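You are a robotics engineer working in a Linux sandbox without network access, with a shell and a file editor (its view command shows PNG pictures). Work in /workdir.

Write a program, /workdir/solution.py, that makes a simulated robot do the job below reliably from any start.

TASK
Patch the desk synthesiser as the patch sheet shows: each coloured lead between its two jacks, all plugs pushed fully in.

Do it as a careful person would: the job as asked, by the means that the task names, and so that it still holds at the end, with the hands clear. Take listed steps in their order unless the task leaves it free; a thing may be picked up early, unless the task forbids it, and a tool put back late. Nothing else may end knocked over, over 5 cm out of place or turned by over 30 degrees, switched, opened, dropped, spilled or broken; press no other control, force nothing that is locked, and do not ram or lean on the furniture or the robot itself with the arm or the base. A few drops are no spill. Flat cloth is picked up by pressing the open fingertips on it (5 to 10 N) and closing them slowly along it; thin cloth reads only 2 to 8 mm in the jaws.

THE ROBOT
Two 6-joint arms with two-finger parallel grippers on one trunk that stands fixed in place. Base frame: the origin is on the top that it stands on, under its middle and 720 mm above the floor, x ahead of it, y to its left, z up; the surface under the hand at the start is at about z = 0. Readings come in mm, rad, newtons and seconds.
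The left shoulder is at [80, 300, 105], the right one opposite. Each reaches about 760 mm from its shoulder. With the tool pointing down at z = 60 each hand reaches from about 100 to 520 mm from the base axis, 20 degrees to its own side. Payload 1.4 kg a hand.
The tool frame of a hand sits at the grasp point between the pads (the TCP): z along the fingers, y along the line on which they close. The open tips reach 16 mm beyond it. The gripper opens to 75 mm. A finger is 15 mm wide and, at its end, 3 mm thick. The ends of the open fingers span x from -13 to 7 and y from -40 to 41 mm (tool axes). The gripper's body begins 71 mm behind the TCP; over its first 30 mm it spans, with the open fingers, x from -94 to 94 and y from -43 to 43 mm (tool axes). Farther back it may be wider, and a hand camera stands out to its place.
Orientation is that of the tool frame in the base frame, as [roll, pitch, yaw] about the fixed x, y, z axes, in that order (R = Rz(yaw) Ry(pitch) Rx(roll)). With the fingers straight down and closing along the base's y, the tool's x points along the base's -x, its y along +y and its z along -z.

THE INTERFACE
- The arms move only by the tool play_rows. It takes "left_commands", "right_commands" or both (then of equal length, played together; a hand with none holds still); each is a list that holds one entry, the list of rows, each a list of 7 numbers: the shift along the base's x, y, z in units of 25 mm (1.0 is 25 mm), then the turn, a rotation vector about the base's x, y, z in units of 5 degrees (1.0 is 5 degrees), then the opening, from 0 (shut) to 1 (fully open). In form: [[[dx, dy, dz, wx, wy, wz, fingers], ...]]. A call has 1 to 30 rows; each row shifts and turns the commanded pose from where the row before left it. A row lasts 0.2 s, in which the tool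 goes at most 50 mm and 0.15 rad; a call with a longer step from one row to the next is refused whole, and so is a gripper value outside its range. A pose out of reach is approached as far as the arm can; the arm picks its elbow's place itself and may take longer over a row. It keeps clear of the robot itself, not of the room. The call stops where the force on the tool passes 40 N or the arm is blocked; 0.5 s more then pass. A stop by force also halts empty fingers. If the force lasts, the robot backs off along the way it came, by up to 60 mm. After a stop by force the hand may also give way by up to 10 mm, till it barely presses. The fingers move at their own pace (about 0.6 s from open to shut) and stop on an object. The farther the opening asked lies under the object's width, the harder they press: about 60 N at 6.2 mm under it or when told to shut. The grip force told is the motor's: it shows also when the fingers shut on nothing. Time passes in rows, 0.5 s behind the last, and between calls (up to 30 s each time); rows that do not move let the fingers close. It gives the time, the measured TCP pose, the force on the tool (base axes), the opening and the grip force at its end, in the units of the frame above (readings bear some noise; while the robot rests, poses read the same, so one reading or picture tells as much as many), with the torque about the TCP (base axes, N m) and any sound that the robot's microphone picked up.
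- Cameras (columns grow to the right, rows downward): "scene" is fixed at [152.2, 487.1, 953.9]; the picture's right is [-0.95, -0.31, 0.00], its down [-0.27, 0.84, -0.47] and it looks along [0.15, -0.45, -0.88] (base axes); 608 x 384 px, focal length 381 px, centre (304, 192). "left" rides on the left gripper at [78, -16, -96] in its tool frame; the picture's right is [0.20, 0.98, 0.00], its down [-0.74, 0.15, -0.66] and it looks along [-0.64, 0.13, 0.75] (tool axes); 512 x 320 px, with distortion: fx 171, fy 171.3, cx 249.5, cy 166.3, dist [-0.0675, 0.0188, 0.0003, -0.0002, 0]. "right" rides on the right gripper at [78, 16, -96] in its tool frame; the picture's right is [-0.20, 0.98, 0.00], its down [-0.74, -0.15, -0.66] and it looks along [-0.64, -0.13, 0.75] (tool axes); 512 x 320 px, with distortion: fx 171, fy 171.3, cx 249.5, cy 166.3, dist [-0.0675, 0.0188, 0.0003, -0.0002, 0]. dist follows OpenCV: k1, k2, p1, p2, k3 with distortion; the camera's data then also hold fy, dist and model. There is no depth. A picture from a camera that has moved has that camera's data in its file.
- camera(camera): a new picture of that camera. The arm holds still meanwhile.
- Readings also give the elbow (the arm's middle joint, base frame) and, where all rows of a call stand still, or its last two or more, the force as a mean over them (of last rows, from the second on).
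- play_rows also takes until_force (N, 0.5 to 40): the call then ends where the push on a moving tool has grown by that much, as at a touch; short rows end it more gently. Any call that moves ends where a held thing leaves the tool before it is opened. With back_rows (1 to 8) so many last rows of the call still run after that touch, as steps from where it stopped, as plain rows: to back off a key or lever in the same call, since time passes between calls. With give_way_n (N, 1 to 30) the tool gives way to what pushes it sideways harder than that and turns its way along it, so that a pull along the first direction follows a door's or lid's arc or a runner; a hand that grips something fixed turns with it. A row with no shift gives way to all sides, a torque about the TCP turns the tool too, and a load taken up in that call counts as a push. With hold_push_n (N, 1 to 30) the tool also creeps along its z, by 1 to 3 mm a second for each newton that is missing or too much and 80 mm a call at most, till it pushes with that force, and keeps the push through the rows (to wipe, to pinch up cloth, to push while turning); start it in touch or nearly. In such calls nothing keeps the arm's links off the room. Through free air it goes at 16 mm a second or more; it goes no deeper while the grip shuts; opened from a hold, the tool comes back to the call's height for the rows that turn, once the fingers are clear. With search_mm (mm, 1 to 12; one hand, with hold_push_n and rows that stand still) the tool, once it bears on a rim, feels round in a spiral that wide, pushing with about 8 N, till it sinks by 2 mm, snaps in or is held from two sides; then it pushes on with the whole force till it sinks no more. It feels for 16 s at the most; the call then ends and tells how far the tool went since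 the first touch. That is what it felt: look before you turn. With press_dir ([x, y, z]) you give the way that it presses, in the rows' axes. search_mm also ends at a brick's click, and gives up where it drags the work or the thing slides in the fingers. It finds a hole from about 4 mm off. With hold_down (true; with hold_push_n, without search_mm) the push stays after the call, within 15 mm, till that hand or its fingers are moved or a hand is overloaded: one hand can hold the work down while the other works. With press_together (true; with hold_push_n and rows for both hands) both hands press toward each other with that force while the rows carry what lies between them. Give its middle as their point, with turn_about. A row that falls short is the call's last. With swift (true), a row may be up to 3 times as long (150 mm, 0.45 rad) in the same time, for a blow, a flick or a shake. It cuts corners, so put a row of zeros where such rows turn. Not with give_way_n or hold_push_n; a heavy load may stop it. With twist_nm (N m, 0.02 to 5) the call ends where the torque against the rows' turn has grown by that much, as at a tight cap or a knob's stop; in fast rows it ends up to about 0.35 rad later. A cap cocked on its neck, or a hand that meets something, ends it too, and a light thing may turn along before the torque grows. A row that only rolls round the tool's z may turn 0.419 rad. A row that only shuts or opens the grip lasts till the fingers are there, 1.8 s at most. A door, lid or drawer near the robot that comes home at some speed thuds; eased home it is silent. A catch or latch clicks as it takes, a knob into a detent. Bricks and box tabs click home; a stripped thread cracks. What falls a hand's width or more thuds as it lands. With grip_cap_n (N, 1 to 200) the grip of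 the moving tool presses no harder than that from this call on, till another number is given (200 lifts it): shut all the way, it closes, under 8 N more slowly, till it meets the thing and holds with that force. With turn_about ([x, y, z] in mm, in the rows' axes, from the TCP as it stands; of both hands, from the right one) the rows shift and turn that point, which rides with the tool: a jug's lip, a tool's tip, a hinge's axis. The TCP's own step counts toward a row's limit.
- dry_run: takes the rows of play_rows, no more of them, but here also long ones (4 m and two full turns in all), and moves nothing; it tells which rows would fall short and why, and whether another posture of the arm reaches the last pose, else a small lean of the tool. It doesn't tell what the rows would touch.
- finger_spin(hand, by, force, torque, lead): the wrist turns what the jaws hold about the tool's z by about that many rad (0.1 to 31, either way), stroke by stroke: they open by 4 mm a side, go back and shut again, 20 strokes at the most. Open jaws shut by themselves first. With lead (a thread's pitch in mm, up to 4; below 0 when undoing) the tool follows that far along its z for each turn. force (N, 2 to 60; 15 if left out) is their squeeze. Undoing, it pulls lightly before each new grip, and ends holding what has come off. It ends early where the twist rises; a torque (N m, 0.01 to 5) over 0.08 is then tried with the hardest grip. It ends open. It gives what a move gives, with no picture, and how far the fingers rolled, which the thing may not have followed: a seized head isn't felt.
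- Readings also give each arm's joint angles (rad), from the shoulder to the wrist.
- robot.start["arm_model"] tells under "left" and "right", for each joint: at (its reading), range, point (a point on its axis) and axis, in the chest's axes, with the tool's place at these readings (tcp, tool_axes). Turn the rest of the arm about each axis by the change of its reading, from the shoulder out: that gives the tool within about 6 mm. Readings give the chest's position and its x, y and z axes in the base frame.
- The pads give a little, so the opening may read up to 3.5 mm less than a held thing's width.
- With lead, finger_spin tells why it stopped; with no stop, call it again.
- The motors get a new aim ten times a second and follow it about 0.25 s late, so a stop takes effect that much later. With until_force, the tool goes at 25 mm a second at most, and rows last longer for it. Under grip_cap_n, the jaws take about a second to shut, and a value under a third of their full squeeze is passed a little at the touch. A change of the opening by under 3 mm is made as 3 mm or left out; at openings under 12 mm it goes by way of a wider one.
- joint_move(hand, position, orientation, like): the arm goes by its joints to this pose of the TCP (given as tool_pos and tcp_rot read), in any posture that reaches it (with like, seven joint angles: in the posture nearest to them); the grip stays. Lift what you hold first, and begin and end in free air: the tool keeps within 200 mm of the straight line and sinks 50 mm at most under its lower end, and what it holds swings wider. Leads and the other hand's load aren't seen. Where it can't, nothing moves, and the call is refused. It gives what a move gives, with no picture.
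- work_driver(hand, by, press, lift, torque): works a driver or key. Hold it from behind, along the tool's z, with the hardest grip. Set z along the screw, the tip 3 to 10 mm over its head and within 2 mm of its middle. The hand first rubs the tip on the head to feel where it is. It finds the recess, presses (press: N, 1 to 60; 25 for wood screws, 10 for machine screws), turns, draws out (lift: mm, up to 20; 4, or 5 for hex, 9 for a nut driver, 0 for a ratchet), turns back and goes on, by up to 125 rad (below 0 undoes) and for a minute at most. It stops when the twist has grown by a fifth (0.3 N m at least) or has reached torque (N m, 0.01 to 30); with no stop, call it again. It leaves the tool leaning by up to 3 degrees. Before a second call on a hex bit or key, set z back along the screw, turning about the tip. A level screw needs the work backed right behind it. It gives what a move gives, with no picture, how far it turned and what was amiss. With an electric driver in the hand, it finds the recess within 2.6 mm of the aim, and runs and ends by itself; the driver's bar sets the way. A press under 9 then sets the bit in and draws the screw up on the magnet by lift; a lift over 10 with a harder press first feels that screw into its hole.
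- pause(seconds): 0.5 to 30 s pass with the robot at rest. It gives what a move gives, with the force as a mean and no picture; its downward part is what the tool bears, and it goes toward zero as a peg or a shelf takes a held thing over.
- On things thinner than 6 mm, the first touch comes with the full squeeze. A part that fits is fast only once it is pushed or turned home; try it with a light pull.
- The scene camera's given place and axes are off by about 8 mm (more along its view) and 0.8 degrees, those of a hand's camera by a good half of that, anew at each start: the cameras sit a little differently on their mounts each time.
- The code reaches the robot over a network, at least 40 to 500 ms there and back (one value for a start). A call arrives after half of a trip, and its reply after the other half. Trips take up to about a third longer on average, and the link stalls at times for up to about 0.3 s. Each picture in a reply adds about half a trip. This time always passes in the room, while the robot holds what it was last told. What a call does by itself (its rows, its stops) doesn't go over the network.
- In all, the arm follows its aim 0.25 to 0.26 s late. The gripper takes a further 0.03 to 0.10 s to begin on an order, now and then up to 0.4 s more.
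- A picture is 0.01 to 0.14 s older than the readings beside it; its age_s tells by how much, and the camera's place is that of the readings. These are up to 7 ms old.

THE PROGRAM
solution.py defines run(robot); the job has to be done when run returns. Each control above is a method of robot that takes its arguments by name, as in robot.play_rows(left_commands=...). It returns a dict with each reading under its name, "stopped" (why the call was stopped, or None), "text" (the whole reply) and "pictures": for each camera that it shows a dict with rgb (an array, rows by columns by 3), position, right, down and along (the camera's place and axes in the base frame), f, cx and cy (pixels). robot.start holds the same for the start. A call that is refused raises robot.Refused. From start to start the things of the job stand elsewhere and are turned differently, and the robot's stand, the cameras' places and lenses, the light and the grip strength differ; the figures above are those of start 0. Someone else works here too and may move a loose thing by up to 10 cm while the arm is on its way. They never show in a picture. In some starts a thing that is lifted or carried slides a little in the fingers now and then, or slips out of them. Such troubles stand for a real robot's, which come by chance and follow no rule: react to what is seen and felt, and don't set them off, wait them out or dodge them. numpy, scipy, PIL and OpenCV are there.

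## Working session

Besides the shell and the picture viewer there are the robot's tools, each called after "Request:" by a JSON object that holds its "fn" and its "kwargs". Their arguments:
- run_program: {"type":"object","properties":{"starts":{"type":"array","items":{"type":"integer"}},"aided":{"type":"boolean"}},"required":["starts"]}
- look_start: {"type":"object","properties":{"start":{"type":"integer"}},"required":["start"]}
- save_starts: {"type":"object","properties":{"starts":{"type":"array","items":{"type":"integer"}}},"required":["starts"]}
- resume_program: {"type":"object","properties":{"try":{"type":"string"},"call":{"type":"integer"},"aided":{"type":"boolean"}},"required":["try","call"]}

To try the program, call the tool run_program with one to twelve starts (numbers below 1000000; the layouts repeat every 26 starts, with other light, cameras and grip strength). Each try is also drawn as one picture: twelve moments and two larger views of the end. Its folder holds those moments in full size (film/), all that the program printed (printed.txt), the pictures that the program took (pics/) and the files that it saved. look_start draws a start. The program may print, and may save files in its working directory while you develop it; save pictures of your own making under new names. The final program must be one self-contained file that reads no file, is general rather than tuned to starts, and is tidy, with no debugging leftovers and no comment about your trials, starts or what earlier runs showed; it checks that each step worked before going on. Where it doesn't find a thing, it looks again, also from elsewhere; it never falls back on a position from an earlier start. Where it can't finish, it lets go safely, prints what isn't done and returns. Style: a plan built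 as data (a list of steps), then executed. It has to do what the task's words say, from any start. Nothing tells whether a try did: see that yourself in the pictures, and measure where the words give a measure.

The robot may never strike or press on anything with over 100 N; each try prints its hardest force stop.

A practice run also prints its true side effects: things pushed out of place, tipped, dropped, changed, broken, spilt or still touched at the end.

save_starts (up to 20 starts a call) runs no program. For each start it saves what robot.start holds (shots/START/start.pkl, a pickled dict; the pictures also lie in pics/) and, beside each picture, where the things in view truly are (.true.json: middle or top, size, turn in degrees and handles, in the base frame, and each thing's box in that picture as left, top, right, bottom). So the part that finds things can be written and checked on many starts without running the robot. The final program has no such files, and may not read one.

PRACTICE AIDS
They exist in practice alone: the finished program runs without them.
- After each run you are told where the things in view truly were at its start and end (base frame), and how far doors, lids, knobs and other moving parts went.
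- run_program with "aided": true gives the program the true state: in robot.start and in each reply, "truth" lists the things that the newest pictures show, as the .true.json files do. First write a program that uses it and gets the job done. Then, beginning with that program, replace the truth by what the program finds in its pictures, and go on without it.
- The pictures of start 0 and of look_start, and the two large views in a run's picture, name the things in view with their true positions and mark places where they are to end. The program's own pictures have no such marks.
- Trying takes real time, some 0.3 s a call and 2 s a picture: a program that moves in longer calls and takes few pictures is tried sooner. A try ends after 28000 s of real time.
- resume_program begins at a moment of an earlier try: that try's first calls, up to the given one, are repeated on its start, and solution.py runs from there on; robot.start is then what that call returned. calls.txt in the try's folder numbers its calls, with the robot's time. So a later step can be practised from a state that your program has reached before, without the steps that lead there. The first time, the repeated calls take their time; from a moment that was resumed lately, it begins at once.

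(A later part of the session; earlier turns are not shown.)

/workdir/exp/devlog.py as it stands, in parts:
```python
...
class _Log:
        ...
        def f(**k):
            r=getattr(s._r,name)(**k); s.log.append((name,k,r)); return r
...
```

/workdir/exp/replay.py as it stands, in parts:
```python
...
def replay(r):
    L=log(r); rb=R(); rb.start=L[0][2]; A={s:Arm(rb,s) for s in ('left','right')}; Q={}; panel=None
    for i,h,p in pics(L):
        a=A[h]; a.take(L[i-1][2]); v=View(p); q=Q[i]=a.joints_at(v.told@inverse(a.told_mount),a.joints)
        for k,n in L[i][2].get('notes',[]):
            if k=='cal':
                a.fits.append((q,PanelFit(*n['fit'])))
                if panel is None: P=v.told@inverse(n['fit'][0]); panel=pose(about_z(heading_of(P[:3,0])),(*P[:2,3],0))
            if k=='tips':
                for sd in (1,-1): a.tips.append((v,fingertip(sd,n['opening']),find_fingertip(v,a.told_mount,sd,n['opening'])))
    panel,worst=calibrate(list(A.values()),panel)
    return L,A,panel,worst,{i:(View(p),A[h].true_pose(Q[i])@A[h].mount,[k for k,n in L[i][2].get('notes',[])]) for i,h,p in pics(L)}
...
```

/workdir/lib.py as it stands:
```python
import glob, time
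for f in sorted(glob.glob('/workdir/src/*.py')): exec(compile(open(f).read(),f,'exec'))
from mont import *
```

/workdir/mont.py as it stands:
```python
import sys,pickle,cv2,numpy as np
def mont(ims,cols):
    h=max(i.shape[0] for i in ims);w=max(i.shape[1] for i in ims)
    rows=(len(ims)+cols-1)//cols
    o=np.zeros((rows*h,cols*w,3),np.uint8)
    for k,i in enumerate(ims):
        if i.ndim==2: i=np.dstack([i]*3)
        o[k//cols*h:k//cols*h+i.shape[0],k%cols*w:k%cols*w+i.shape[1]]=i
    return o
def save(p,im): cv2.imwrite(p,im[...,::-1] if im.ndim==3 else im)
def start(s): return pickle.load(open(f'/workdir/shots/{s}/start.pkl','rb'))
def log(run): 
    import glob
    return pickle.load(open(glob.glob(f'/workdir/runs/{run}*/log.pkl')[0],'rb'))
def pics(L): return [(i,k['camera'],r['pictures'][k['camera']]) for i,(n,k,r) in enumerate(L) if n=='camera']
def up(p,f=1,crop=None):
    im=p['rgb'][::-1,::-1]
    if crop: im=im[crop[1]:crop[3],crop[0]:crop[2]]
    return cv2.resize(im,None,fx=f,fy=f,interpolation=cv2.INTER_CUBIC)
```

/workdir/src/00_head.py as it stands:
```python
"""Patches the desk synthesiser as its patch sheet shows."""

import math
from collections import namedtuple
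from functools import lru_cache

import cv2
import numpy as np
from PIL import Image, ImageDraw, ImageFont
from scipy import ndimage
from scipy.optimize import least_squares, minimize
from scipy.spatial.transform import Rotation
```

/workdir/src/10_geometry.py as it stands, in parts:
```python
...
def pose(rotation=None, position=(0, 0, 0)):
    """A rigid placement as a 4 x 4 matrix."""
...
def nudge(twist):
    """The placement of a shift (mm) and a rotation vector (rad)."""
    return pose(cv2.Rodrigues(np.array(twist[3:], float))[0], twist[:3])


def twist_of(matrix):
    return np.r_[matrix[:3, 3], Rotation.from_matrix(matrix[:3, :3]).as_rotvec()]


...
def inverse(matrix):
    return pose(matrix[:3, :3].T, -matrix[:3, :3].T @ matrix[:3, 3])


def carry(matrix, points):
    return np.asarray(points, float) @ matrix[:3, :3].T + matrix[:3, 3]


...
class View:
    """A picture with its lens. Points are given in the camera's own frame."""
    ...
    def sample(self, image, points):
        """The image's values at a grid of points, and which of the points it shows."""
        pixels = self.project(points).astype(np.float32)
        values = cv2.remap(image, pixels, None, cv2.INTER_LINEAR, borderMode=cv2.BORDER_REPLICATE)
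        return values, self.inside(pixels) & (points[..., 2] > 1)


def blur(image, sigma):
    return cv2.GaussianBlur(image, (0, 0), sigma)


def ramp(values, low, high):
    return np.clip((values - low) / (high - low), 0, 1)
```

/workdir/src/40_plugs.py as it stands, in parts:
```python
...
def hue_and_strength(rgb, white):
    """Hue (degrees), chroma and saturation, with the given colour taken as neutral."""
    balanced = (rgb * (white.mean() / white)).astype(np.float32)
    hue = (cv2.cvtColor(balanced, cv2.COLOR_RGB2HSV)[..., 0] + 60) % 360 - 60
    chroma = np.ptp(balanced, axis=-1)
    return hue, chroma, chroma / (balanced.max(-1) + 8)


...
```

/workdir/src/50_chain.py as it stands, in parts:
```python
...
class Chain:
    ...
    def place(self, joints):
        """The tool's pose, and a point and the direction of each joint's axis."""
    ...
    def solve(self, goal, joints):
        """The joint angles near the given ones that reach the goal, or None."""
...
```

View /workdir/tmp/a.png

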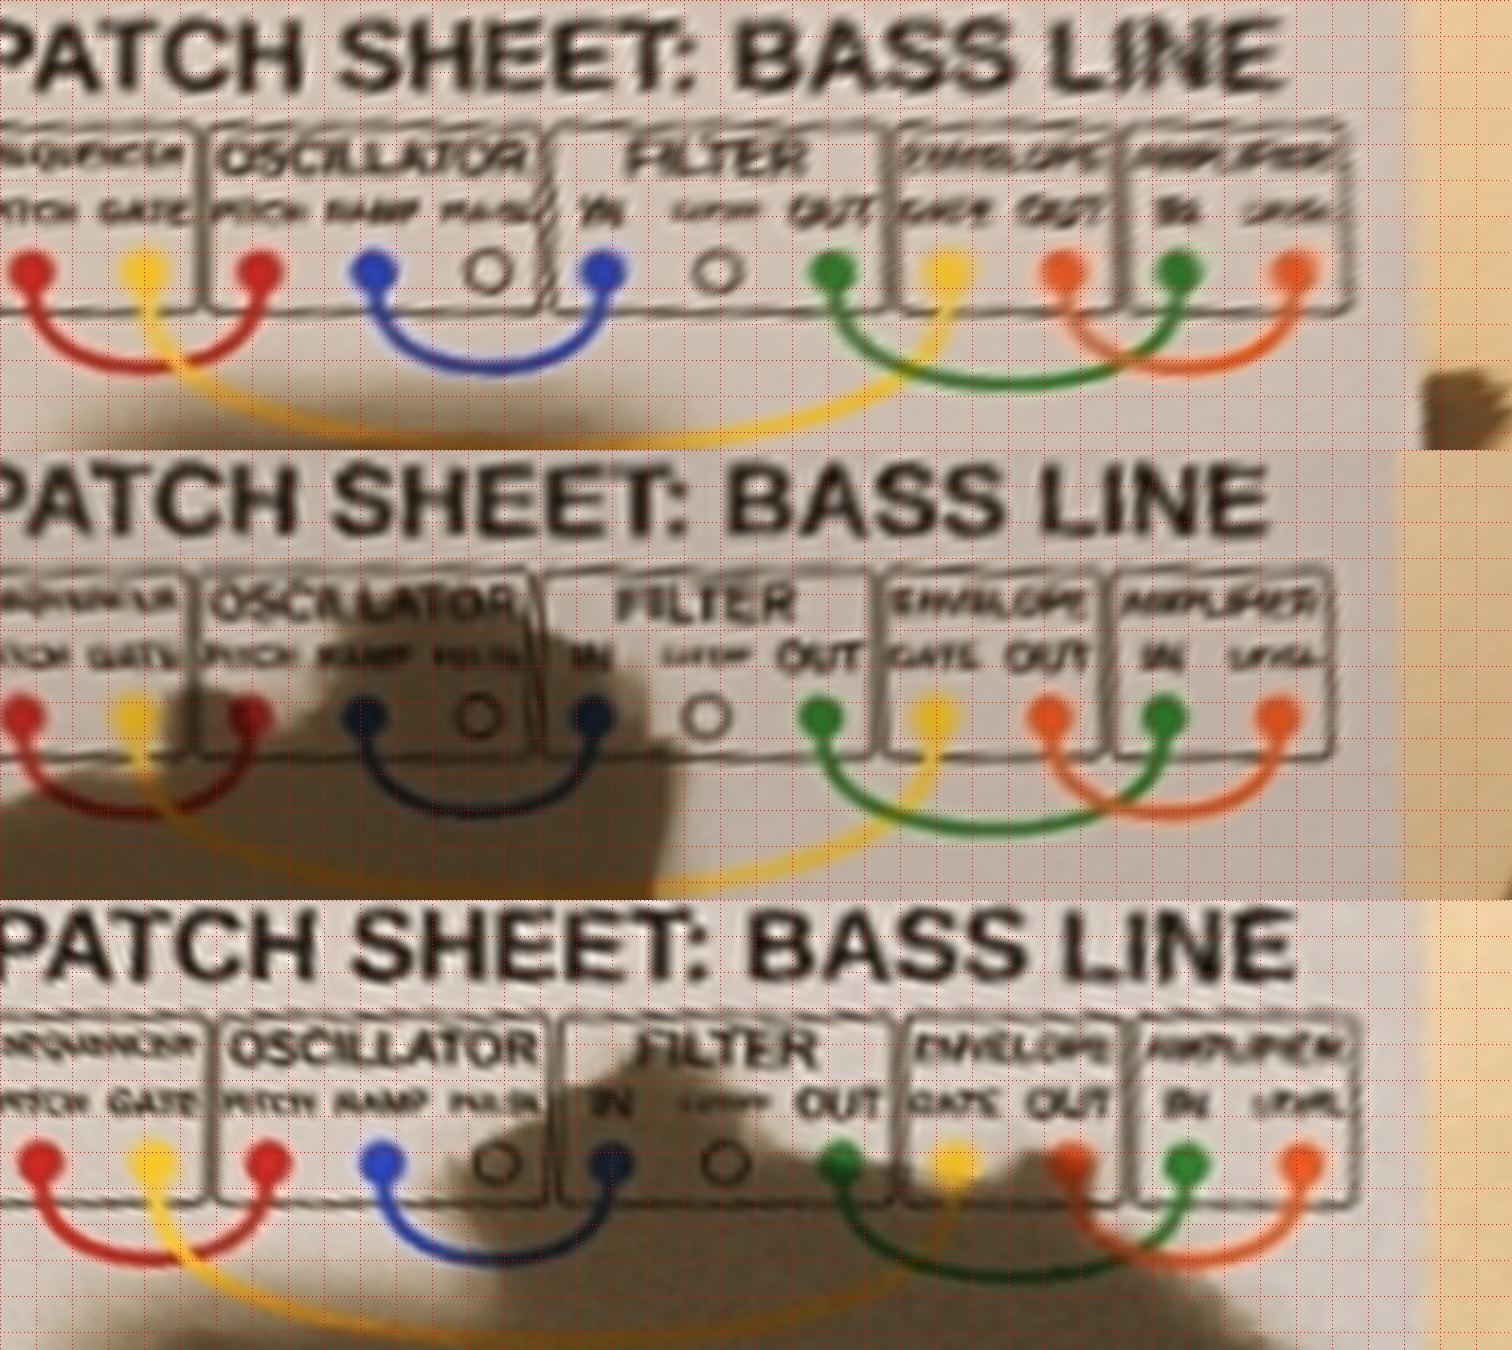

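```bash
cd /workdir && cat > src/20_panel.py <<'E'
# ---------------------------------------------------------------- the front panel and the sheet's diagram of it
# Frame of either print: origin under the middle of the row of jacks, x into it, y to the left, z up along it.

JACK_PITCH, JACK_HEIGHT = 32.0, 30.0
CASE_HALF_WIDTH, CASE_DEPTH, CASE_HEIGHT = 212.0, 135.0, 72.0
MODULES = (("SEQUENCER", ("PITCH", "GATE")), ("OSCILLATOR", ("PITCH", "RAMP", "PULSE")),
           ("FILTER", ("IN", "CUTOFF", "OUT")), ("ENVELOPE", ("GATE", "OUT")), ("AMPLIFIER", ("IN", "LEVEL")))
JACK_NAMES = [f"{module} {label}" for module, labels in MODULES for label in labels]
LABEL_SIZES = {"PITCH": (26, 6.3), "GATE": (26, 7), "RAMP": (26, 6.3), "PULSE": (25.7, 5.7), "IN": (10.5, 7.5),
               "CUTOFF": (26, 4.6), "OUT": (22.5, 7.6), "LEVEL": (26, 6)}
PRINT_HALF_WIDTH = 196

# Heights are counted from the row of jacks, sizes are (width, height), all in mm.
Print = namedtuple("Print", "top ink frame names_at name_sizes ring title")
PANEL = Print(58, 1, (-24.9, 25.9), -17.7, ((54.2, 6.2), (71.2, 8), (38.5, 8), (53.5, 7), (54, 7)), (8.8, 4, 130), None)
SHEET = Print(106, -1, (-12, 41.4), 31.4, ((56, 6.3), (86.4, 9.5), (50, 9.5), (56, 7), (56, 7)), (14, 8, 200),
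              ("PATCH SHEET:", 91, 60, (200, 20.5)))

Fit = namedtuple("Fit", "camera support information")


def jack_point(index):
    return np.array([0.0, (5.5 - index) * JACK_PITCH, JACK_HEIGHT])


@lru_cache(None)
def draw_print(kind, cell):
    """The lettering, frames and jack rings, drawn with square cells of the given size (mm)."""
    scale = 8
    canvas = Image.new("L", (2 * PRINT_HALF_WIDTH * scale, kind.top * scale))
    pen = ImageDraw.Draw(canvas)
    font = ImageFont.load_default(96)

    def box(y, z, size):
        column, row = (PRINT_HALF_WIDTH - y) * scale, (kind.top - JACK_HEIGHT - z) * scale
        return [round(column - size[0] * scale / 2), round(row - size[1] * scale / 2),
                round(column + size[0] * scale / 2) - 1, round(row + size[1] * scale / 2) - 1]

    def write(words, y, z, size):
        letters = Image.new("L", (900, 140))
        ImageDraw.Draw(letters).text((10, 10), words, 255, font, stroke_width=3)
        left, top, right, bottom = box(y, z, size)
        canvas.paste(letters.crop(letters.getbbox()).resize((right - left + 1, bottom - top + 1)), (left, top))

    first = 0
    for (module, labels), name_size in zip(MODULES, kind.name_sizes):
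        middle = jack_point(first + (len(labels) - 1) / 2)[1]
        frame_size = len(labels) * JACK_PITCH - 1.8, kind.frame[1] - kind.frame[0]
        pen.rounded_rectangle(box(middle, sum(kind.frame) / 2, frame_size), 12, None, 255, 6)
        write(module, middle, kind.names_at, name_size)
        for index, label in enumerate(labels, first):
            y = jack_point(index)[1]
            write(label, y, 17.3, LABEL_SIZES[label])
            pen.ellipse(box(y, 0, [kind.ring[0]] * 2), kind.ring[2])
            pen.ellipse(box(y, 0, [kind.ring[1]] * 2), 0)
        first += len(labels)
    if kind.title:
        write(*kind.title)
    size = (round(2 * PRINT_HALF_WIDTH / cell), round(kind.top / cell))
    return cv2.resize(np.asarray(canvas, np.float32) * kind.ink / 255, size, interpolation=cv2.INTER_AREA)


def print_grid(kind, cell, more_y=0, more_z=0):
    """The points that belong to the cells of draw_print, with a margin (mm)."""
    y = np.arange(PRINT_HALF_WIDTH + more_y - cell / 2, -PRINT_HALF_WIDTH - more_y, -cell)
    z = np.arange(kind.top + more_z - cell / 2, -more_z, -cell)
    return np.stack(np.broadcast_arrays(0.0, y[None, :], z[:, None]), -1)


def detail(image, sigma):
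    return blur(image, sigma) - blur(image, 2 * sigma + 2)


def slide_print(kind, view, camera, reach_y, reach_z):
    """Slides the print over the picture. Gives the best match and the camera's pose moved to suit it."""
    cell = 2
    seen, shown = view.sample(view.log_grey, carry(inverse(camera), print_grid(kind, cell, reach_y, reach_z)))
    seen = detail(seen, 0.8) * shown
    seen /= np.sqrt(blur(seen * seen, 4)) + 0.04
    scores = cv2.matchTemplate(seen, detail(draw_print(kind, cell), 0.8), cv2.TM_CCOEFF_NORMED)
    _, best, _, (column, row) = cv2.minMaxLoc(scores)
    return best, pose(None, (0, column * cell - reach_y, row * cell - reach_z)) @ camera


def fit_print(kind, view, camera):
    """Refines the camera's pose in the print's frame by laying the print over the picture.

    Parts that a hand or a lead hides match badly and get no weight. support is the share that matched.
    """
    start = camera
    prior = np.diag(np.repeat([15, 0.06], 3) ** -2.0)
    for sigma in (3.0, 2.0, 1.3, 0.9):
        cell = 2 if sigma > 2.5 else 1
        grid = print_grid(kind, cell)
        model = detail(draw_print(kind, cell), sigma / cell)
        slope_z, slope_y = (-slope / cell for slope in np.gradient(model))
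        window = (3 + 1.5 * sigma) / cell
        model_power = blur(model * model, window) + 1e-4
        for _ in range(6):
            local = carry(inverse(camera), grid)
            seen, shown = view.sample(view.log_grey, local)
            seen = detail(seen, sigma / cell)
            shared, power = blur(seen * model, window), blur(seen * seen, window) + 1e-4
            match = shared / np.sqrt(model_power * power)
            gain = shared / model_power
            trust = ramp(match, 0.35, 0.7) ** 2 * (blur(shown.astype(np.float32), 2) > 0.98)
            sight = grid - camera[:3, 3]
            pixel_area = np.linalg.norm(sight, axis=-1) * local[..., 2] ** 2 / abs(camera[0, 3]) / view.focal[0] ** 2
            weight = trust / (power * (1.05 - match ** 2)) * cell ** 2 / (30 * (sigma ** 2 + pixel_area))
            along = np.stack([-(slope_y * sight[..., 1] + slope_z * sight[..., 2]) / sight[..., 0],
                              slope_y, slope_z], -1) * gain[..., None]
            along = along @ camera[:3, :3]
            jacobian = np.concatenate([along, np.cross(local, along)], -1).reshape(-1, 6)
            weighted = jacobian * weight.reshape(-1, 1)
            information = weighted.T @ jacobian
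            pull = weighted.T @ (seen - gain * model).ravel() - prior @ twist_of(inverse(start) @ camera)
            camera = camera @ nudge(np.linalg.solve(information + prior, pull))
    return Fit(camera, float((trust * model_power).sum() / model_power.sum()), information)


def search_print(kind, view, camera, place, reach, turn, tilt):
    """Finds a print within reach (mm), turn and tilt (degrees) of the place it is thought at, or gives None."""
    slide = 2 * round(reach / 2) + 10, 2 * round(2 * tilt + reach * abs(place[0, 2]) / 2) + 10

    def attempt(depth, yaw, roll):
        moved = pose(Rotation.from_euler("xz", [roll, yaw], degrees=True).as_matrix(), (depth, 0, 0))
        return *slide_print(kind, view, moved @ inverse(place) @ camera, *slide), depth, yaw, roll

    def spread(half, step):
        return np.arange(-round(half / step), round(half / step) + 1) * step

    ranked = sorted((attempt(depth, yaw, roll) for depth in spread(reach, 12) for yaw in spread(turn, 4)
                     for roll in spread(tilt, 3)), key=lambda found: -found[0])
    for _, _, depth, yaw, roll in ranked[:4]:
        finer = (attempt(depth + more, yaw + swing, roll + rock)
                 for more in (-5, 0, 5) for swing in (-2, 0, 2) for rock in (-1.5, 0, 1.5))
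        fit = fit_print(kind, view, max(finer, key=lambda found: found[0])[1])
        if fit.support > 0.33:
            return fit
    return None
E
cat > src/45_sheet.py <<'E'
# ---------------------------------------------------------------- the patch sheet

SHEET_LEAN, SHEET_BEHIND, DIAGRAM_UP = 29.0, 190.0, 193.0
UNUSED = "unused"


def usual_sheet(panel):
    """Where to start looking for the diagram: on a sheet that leans behind the case, facing the robot."""
    lean = Rotation.from_euler("y", SHEET_LEAN, degrees=True).as_matrix()
    return pose(lean, carry(panel, (SHEET_BEHIND, 0, 0))) @ pose(None, (0, 0, DIAGRAM_UP))


def read_diagram(view, camera):
    """For each jack of the diagram the colour of its dot, UNUSED, or None where that isn't clear."""
    rgb = view.rgb.astype(np.float32) + 3
    patch = np.stack(np.broadcast_arrays(0.0, np.arange(-2.0, 3)[:, None], np.arange(-2.0, 3)), -1)
    readings = []
    for index in range(len(JACK_NAMES)):
        samples = [view.sample(rgb, carry(inverse(camera), jack_point(index) + offset + patch * size))
                   for offset, size in (((0, 0, 0), 1), ((0, 10.5, 3), 0.4), ((0, -10.5, 3), 0.4))]
        dot, left, right = (np.median(values, (0, 1)) for values, _ in samples)
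        paper = (left + right) / 2
        hue, _, strength = (value.item() for value in hue_and_strength(dot[None, None], paper))
        if not all(shown.all() for _, shown in samples) or abs(math.log(left.sum() / right.sum())) > 0.4:
            readings.append(None)
        elif strength > 0.33:
            readings.append(next((colour for colour, (low, high) in HUES.items() if low < hue < high), None))
        else:
            readings.append(UNUSED if strength < 0.15 and dot.sum() > 0.75 * paper.sum() else None)
    return readings


def agreed_patch(readings):
    """The two jacks of each colour, once the readings agree on every jack. Else None."""
    jacks = {}
    for index, votes in enumerate(zip(*readings)):
        ranked = Counter(vote for vote in votes if vote).most_common() + [(None, 0)] * 2
        if ranked[0][1] < ranked[1][1] + 2:
            return None
        jacks.setdefault(ranked[0][0], []).append(index)
    jacks.pop(UNUSED, None)
    return jacks if jacks and all(len(pair) == 2 for pair in jacks.values()) else None
E
sed -i 's/from collections import namedtuple/from collections import Counter, namedtuple/' src/00_head.py; sed -i 's/PanelFit/Fit/' exp/replay.py
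cat > exp/sh2.py <<'E'
import sys; sys.path.insert(0,'/workdir')
from lib import *
np.set_printoptions(linewidth=200,suppress=True,precision=1)
D=pickle.load(open('/workdir/tmp/cams.pkl','rb')); ims=[]; p0=start(0)['pictures']['left']
for r,(panel,V) in D.items():
    R=[]
    for i,(rgb,c,k) in V.items():
        if 'sheet' in k or 'tips' in k:
            v=View({**p0,'rgb':rgb}); t=time.time(); f=search_print(SHEET,v,c,usual_sheet(panel),80,8,0)
            if f is None: print(r,i,k,None); continue
            R.append(read_diagram(v,f.camera)); S=c@inverse(f.camera)
            print(r,i,k,'%.2f %.1fs'%(f.support,time.time()-t),twist_of(inverse(usual_sheet(panel))@S)*[1,1,1,57,57,57],''.join((x or '?')[0] for x in R[-1]))
    print(agreed_patch(R))
E
python3 exp/sh2.py
```

```text
011_start9 4 ['tips'] 0.50 1.4s [-16.5   3.1 -12.2  -0.7  -0.2   2.1] ryrb????????
011_start9 6 ['tips'] 0.75 1.2s [-17.    1.3 -10.8  -0.4  -0.5   1.5] ryrbubugyo??
011_start9 17 ['sheet'] 0.77 1.2s [-13.9   1.   -7.1  -0.7  -1.7   1.2] ry?bubugyogo
011_start9 25 ['tips'] 0.66 1.2s [-18.5  -3.4  -9.1  -0.2  -1.2   0.1] ??rbubugyo?o
011_start9 27 ['tips'] 0.66 1.1s [-18.1  -3.4  -8.5  -0.2  -1.    0.4] ryrbubug?ogo
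011_start9 40 ['sheet'] 0.57 1.2s [-17.   -4.1  -7.5  -0.2  -1.2   0.4] ryrbubugyogo
{'red': [0, 2], 'yellow': [1, 8], 'blue': [3, 5], 'green': [7, 10], 'orange': [9, 11]}
011_start18 4 ['tips'] 0.60 1.2s [14.2 74.8  8.5 -0.4 -1.3  1.9] ryrbub??????
011_start18 6 ['tips'] 0.72 1.2s [14.2 73.7  9.9 -0.4 -1.2  1.5] ryrbubugyogo
011_start18 19 ['sheet'] 0.69 1.4s [17.6 74.1 12.  -0.5 -2.   1.1] ryrbubugyogo
011_start18 27 ['tips'] 0.70 1.2s [15.  75.   8.2 -0.1 -0.6  0.8] ?yrbubugyogo
011_start18 29 ['tips'] 0.66 1.2s [16.3 75.1  7.5 -0.2 -0.6  0.9] ryrbubugyogo
{'red': [0, 2], 'yellow': [1, 8], 'blue': [3, 5], 'green': [7, 10], 'orange': [9, 11]}
011_start24 4 ['tips'] 0.65 1.2s [11.2 10.5  8.4 -0.3 -1.6  0.3] ryrbub??????
011_start24 6 ['tips'] 0.75 1.2s [11.1  8.7  7.8 -0.  -1.6 -0.1] ryrbubugyogo
011_start24 19 ['sheet'] 0.76 1.2s [12.4 11.3  8.1 -0.1 -1.7  0.1] ?yrbubugyogo
011_start24 27 ['tips'] 0.59 1.2s [10.6 10.6  9.2  0.2 -0.9 -0.4] ???bubugyogo
011_start24 29 ['tips'] 0.59 1.2s [10.7 11.9  9.5  0.2 -0.9 -0.3] ryrbubugyogo
011_start24 42 ['sheet'] 0.65 0.9s [13.5 11.  11.4  0.2 -1.2 -0.3] ryrbubugy?go
{'red': [0, 2], 'yellow': [1, 8], 'blue': [3, 5], 'green': [7, 10], 'orange': [9, 11]}
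010_start5 4 ['tips'] 0.72 0.8s [-0.5 17.4 -0.1  0.3 -0.7 -0.4] ryrbubugyo??
010_start5 6 ['tips'] 0.76 0.8s [ 0.7 16.5  0.2  0.3 -0.9 -0.6] ryrbubugyogo
010_start5 19 ['sheet'] 0.76 0.7s [ 3.4 20.   2.4  0.3 -1.8 -0.5] r??bu?ugyogo
010_start5 29 ['tips'] 0.69 0.8s [-2.1 17.5  1.3  0.4 -1.2 -1.2] ???bubugyogo
010_start5 31 ['tips'] 0.76 0.7s [-1.3 18.1  2.8  0.4 -1.3 -1. ] ryrbubugyogo
010_start5 44 ['sheet'] 0.78 0.7s [ 1.7 15.5  2.6  0.7 -2.  -1.2] ryrb?b?gy?go
{'red': [0, 2], 'yellow': [1, 8], 'blue': [3, 5], 'green': [7, 10], 'orange': [9, 11]}
```

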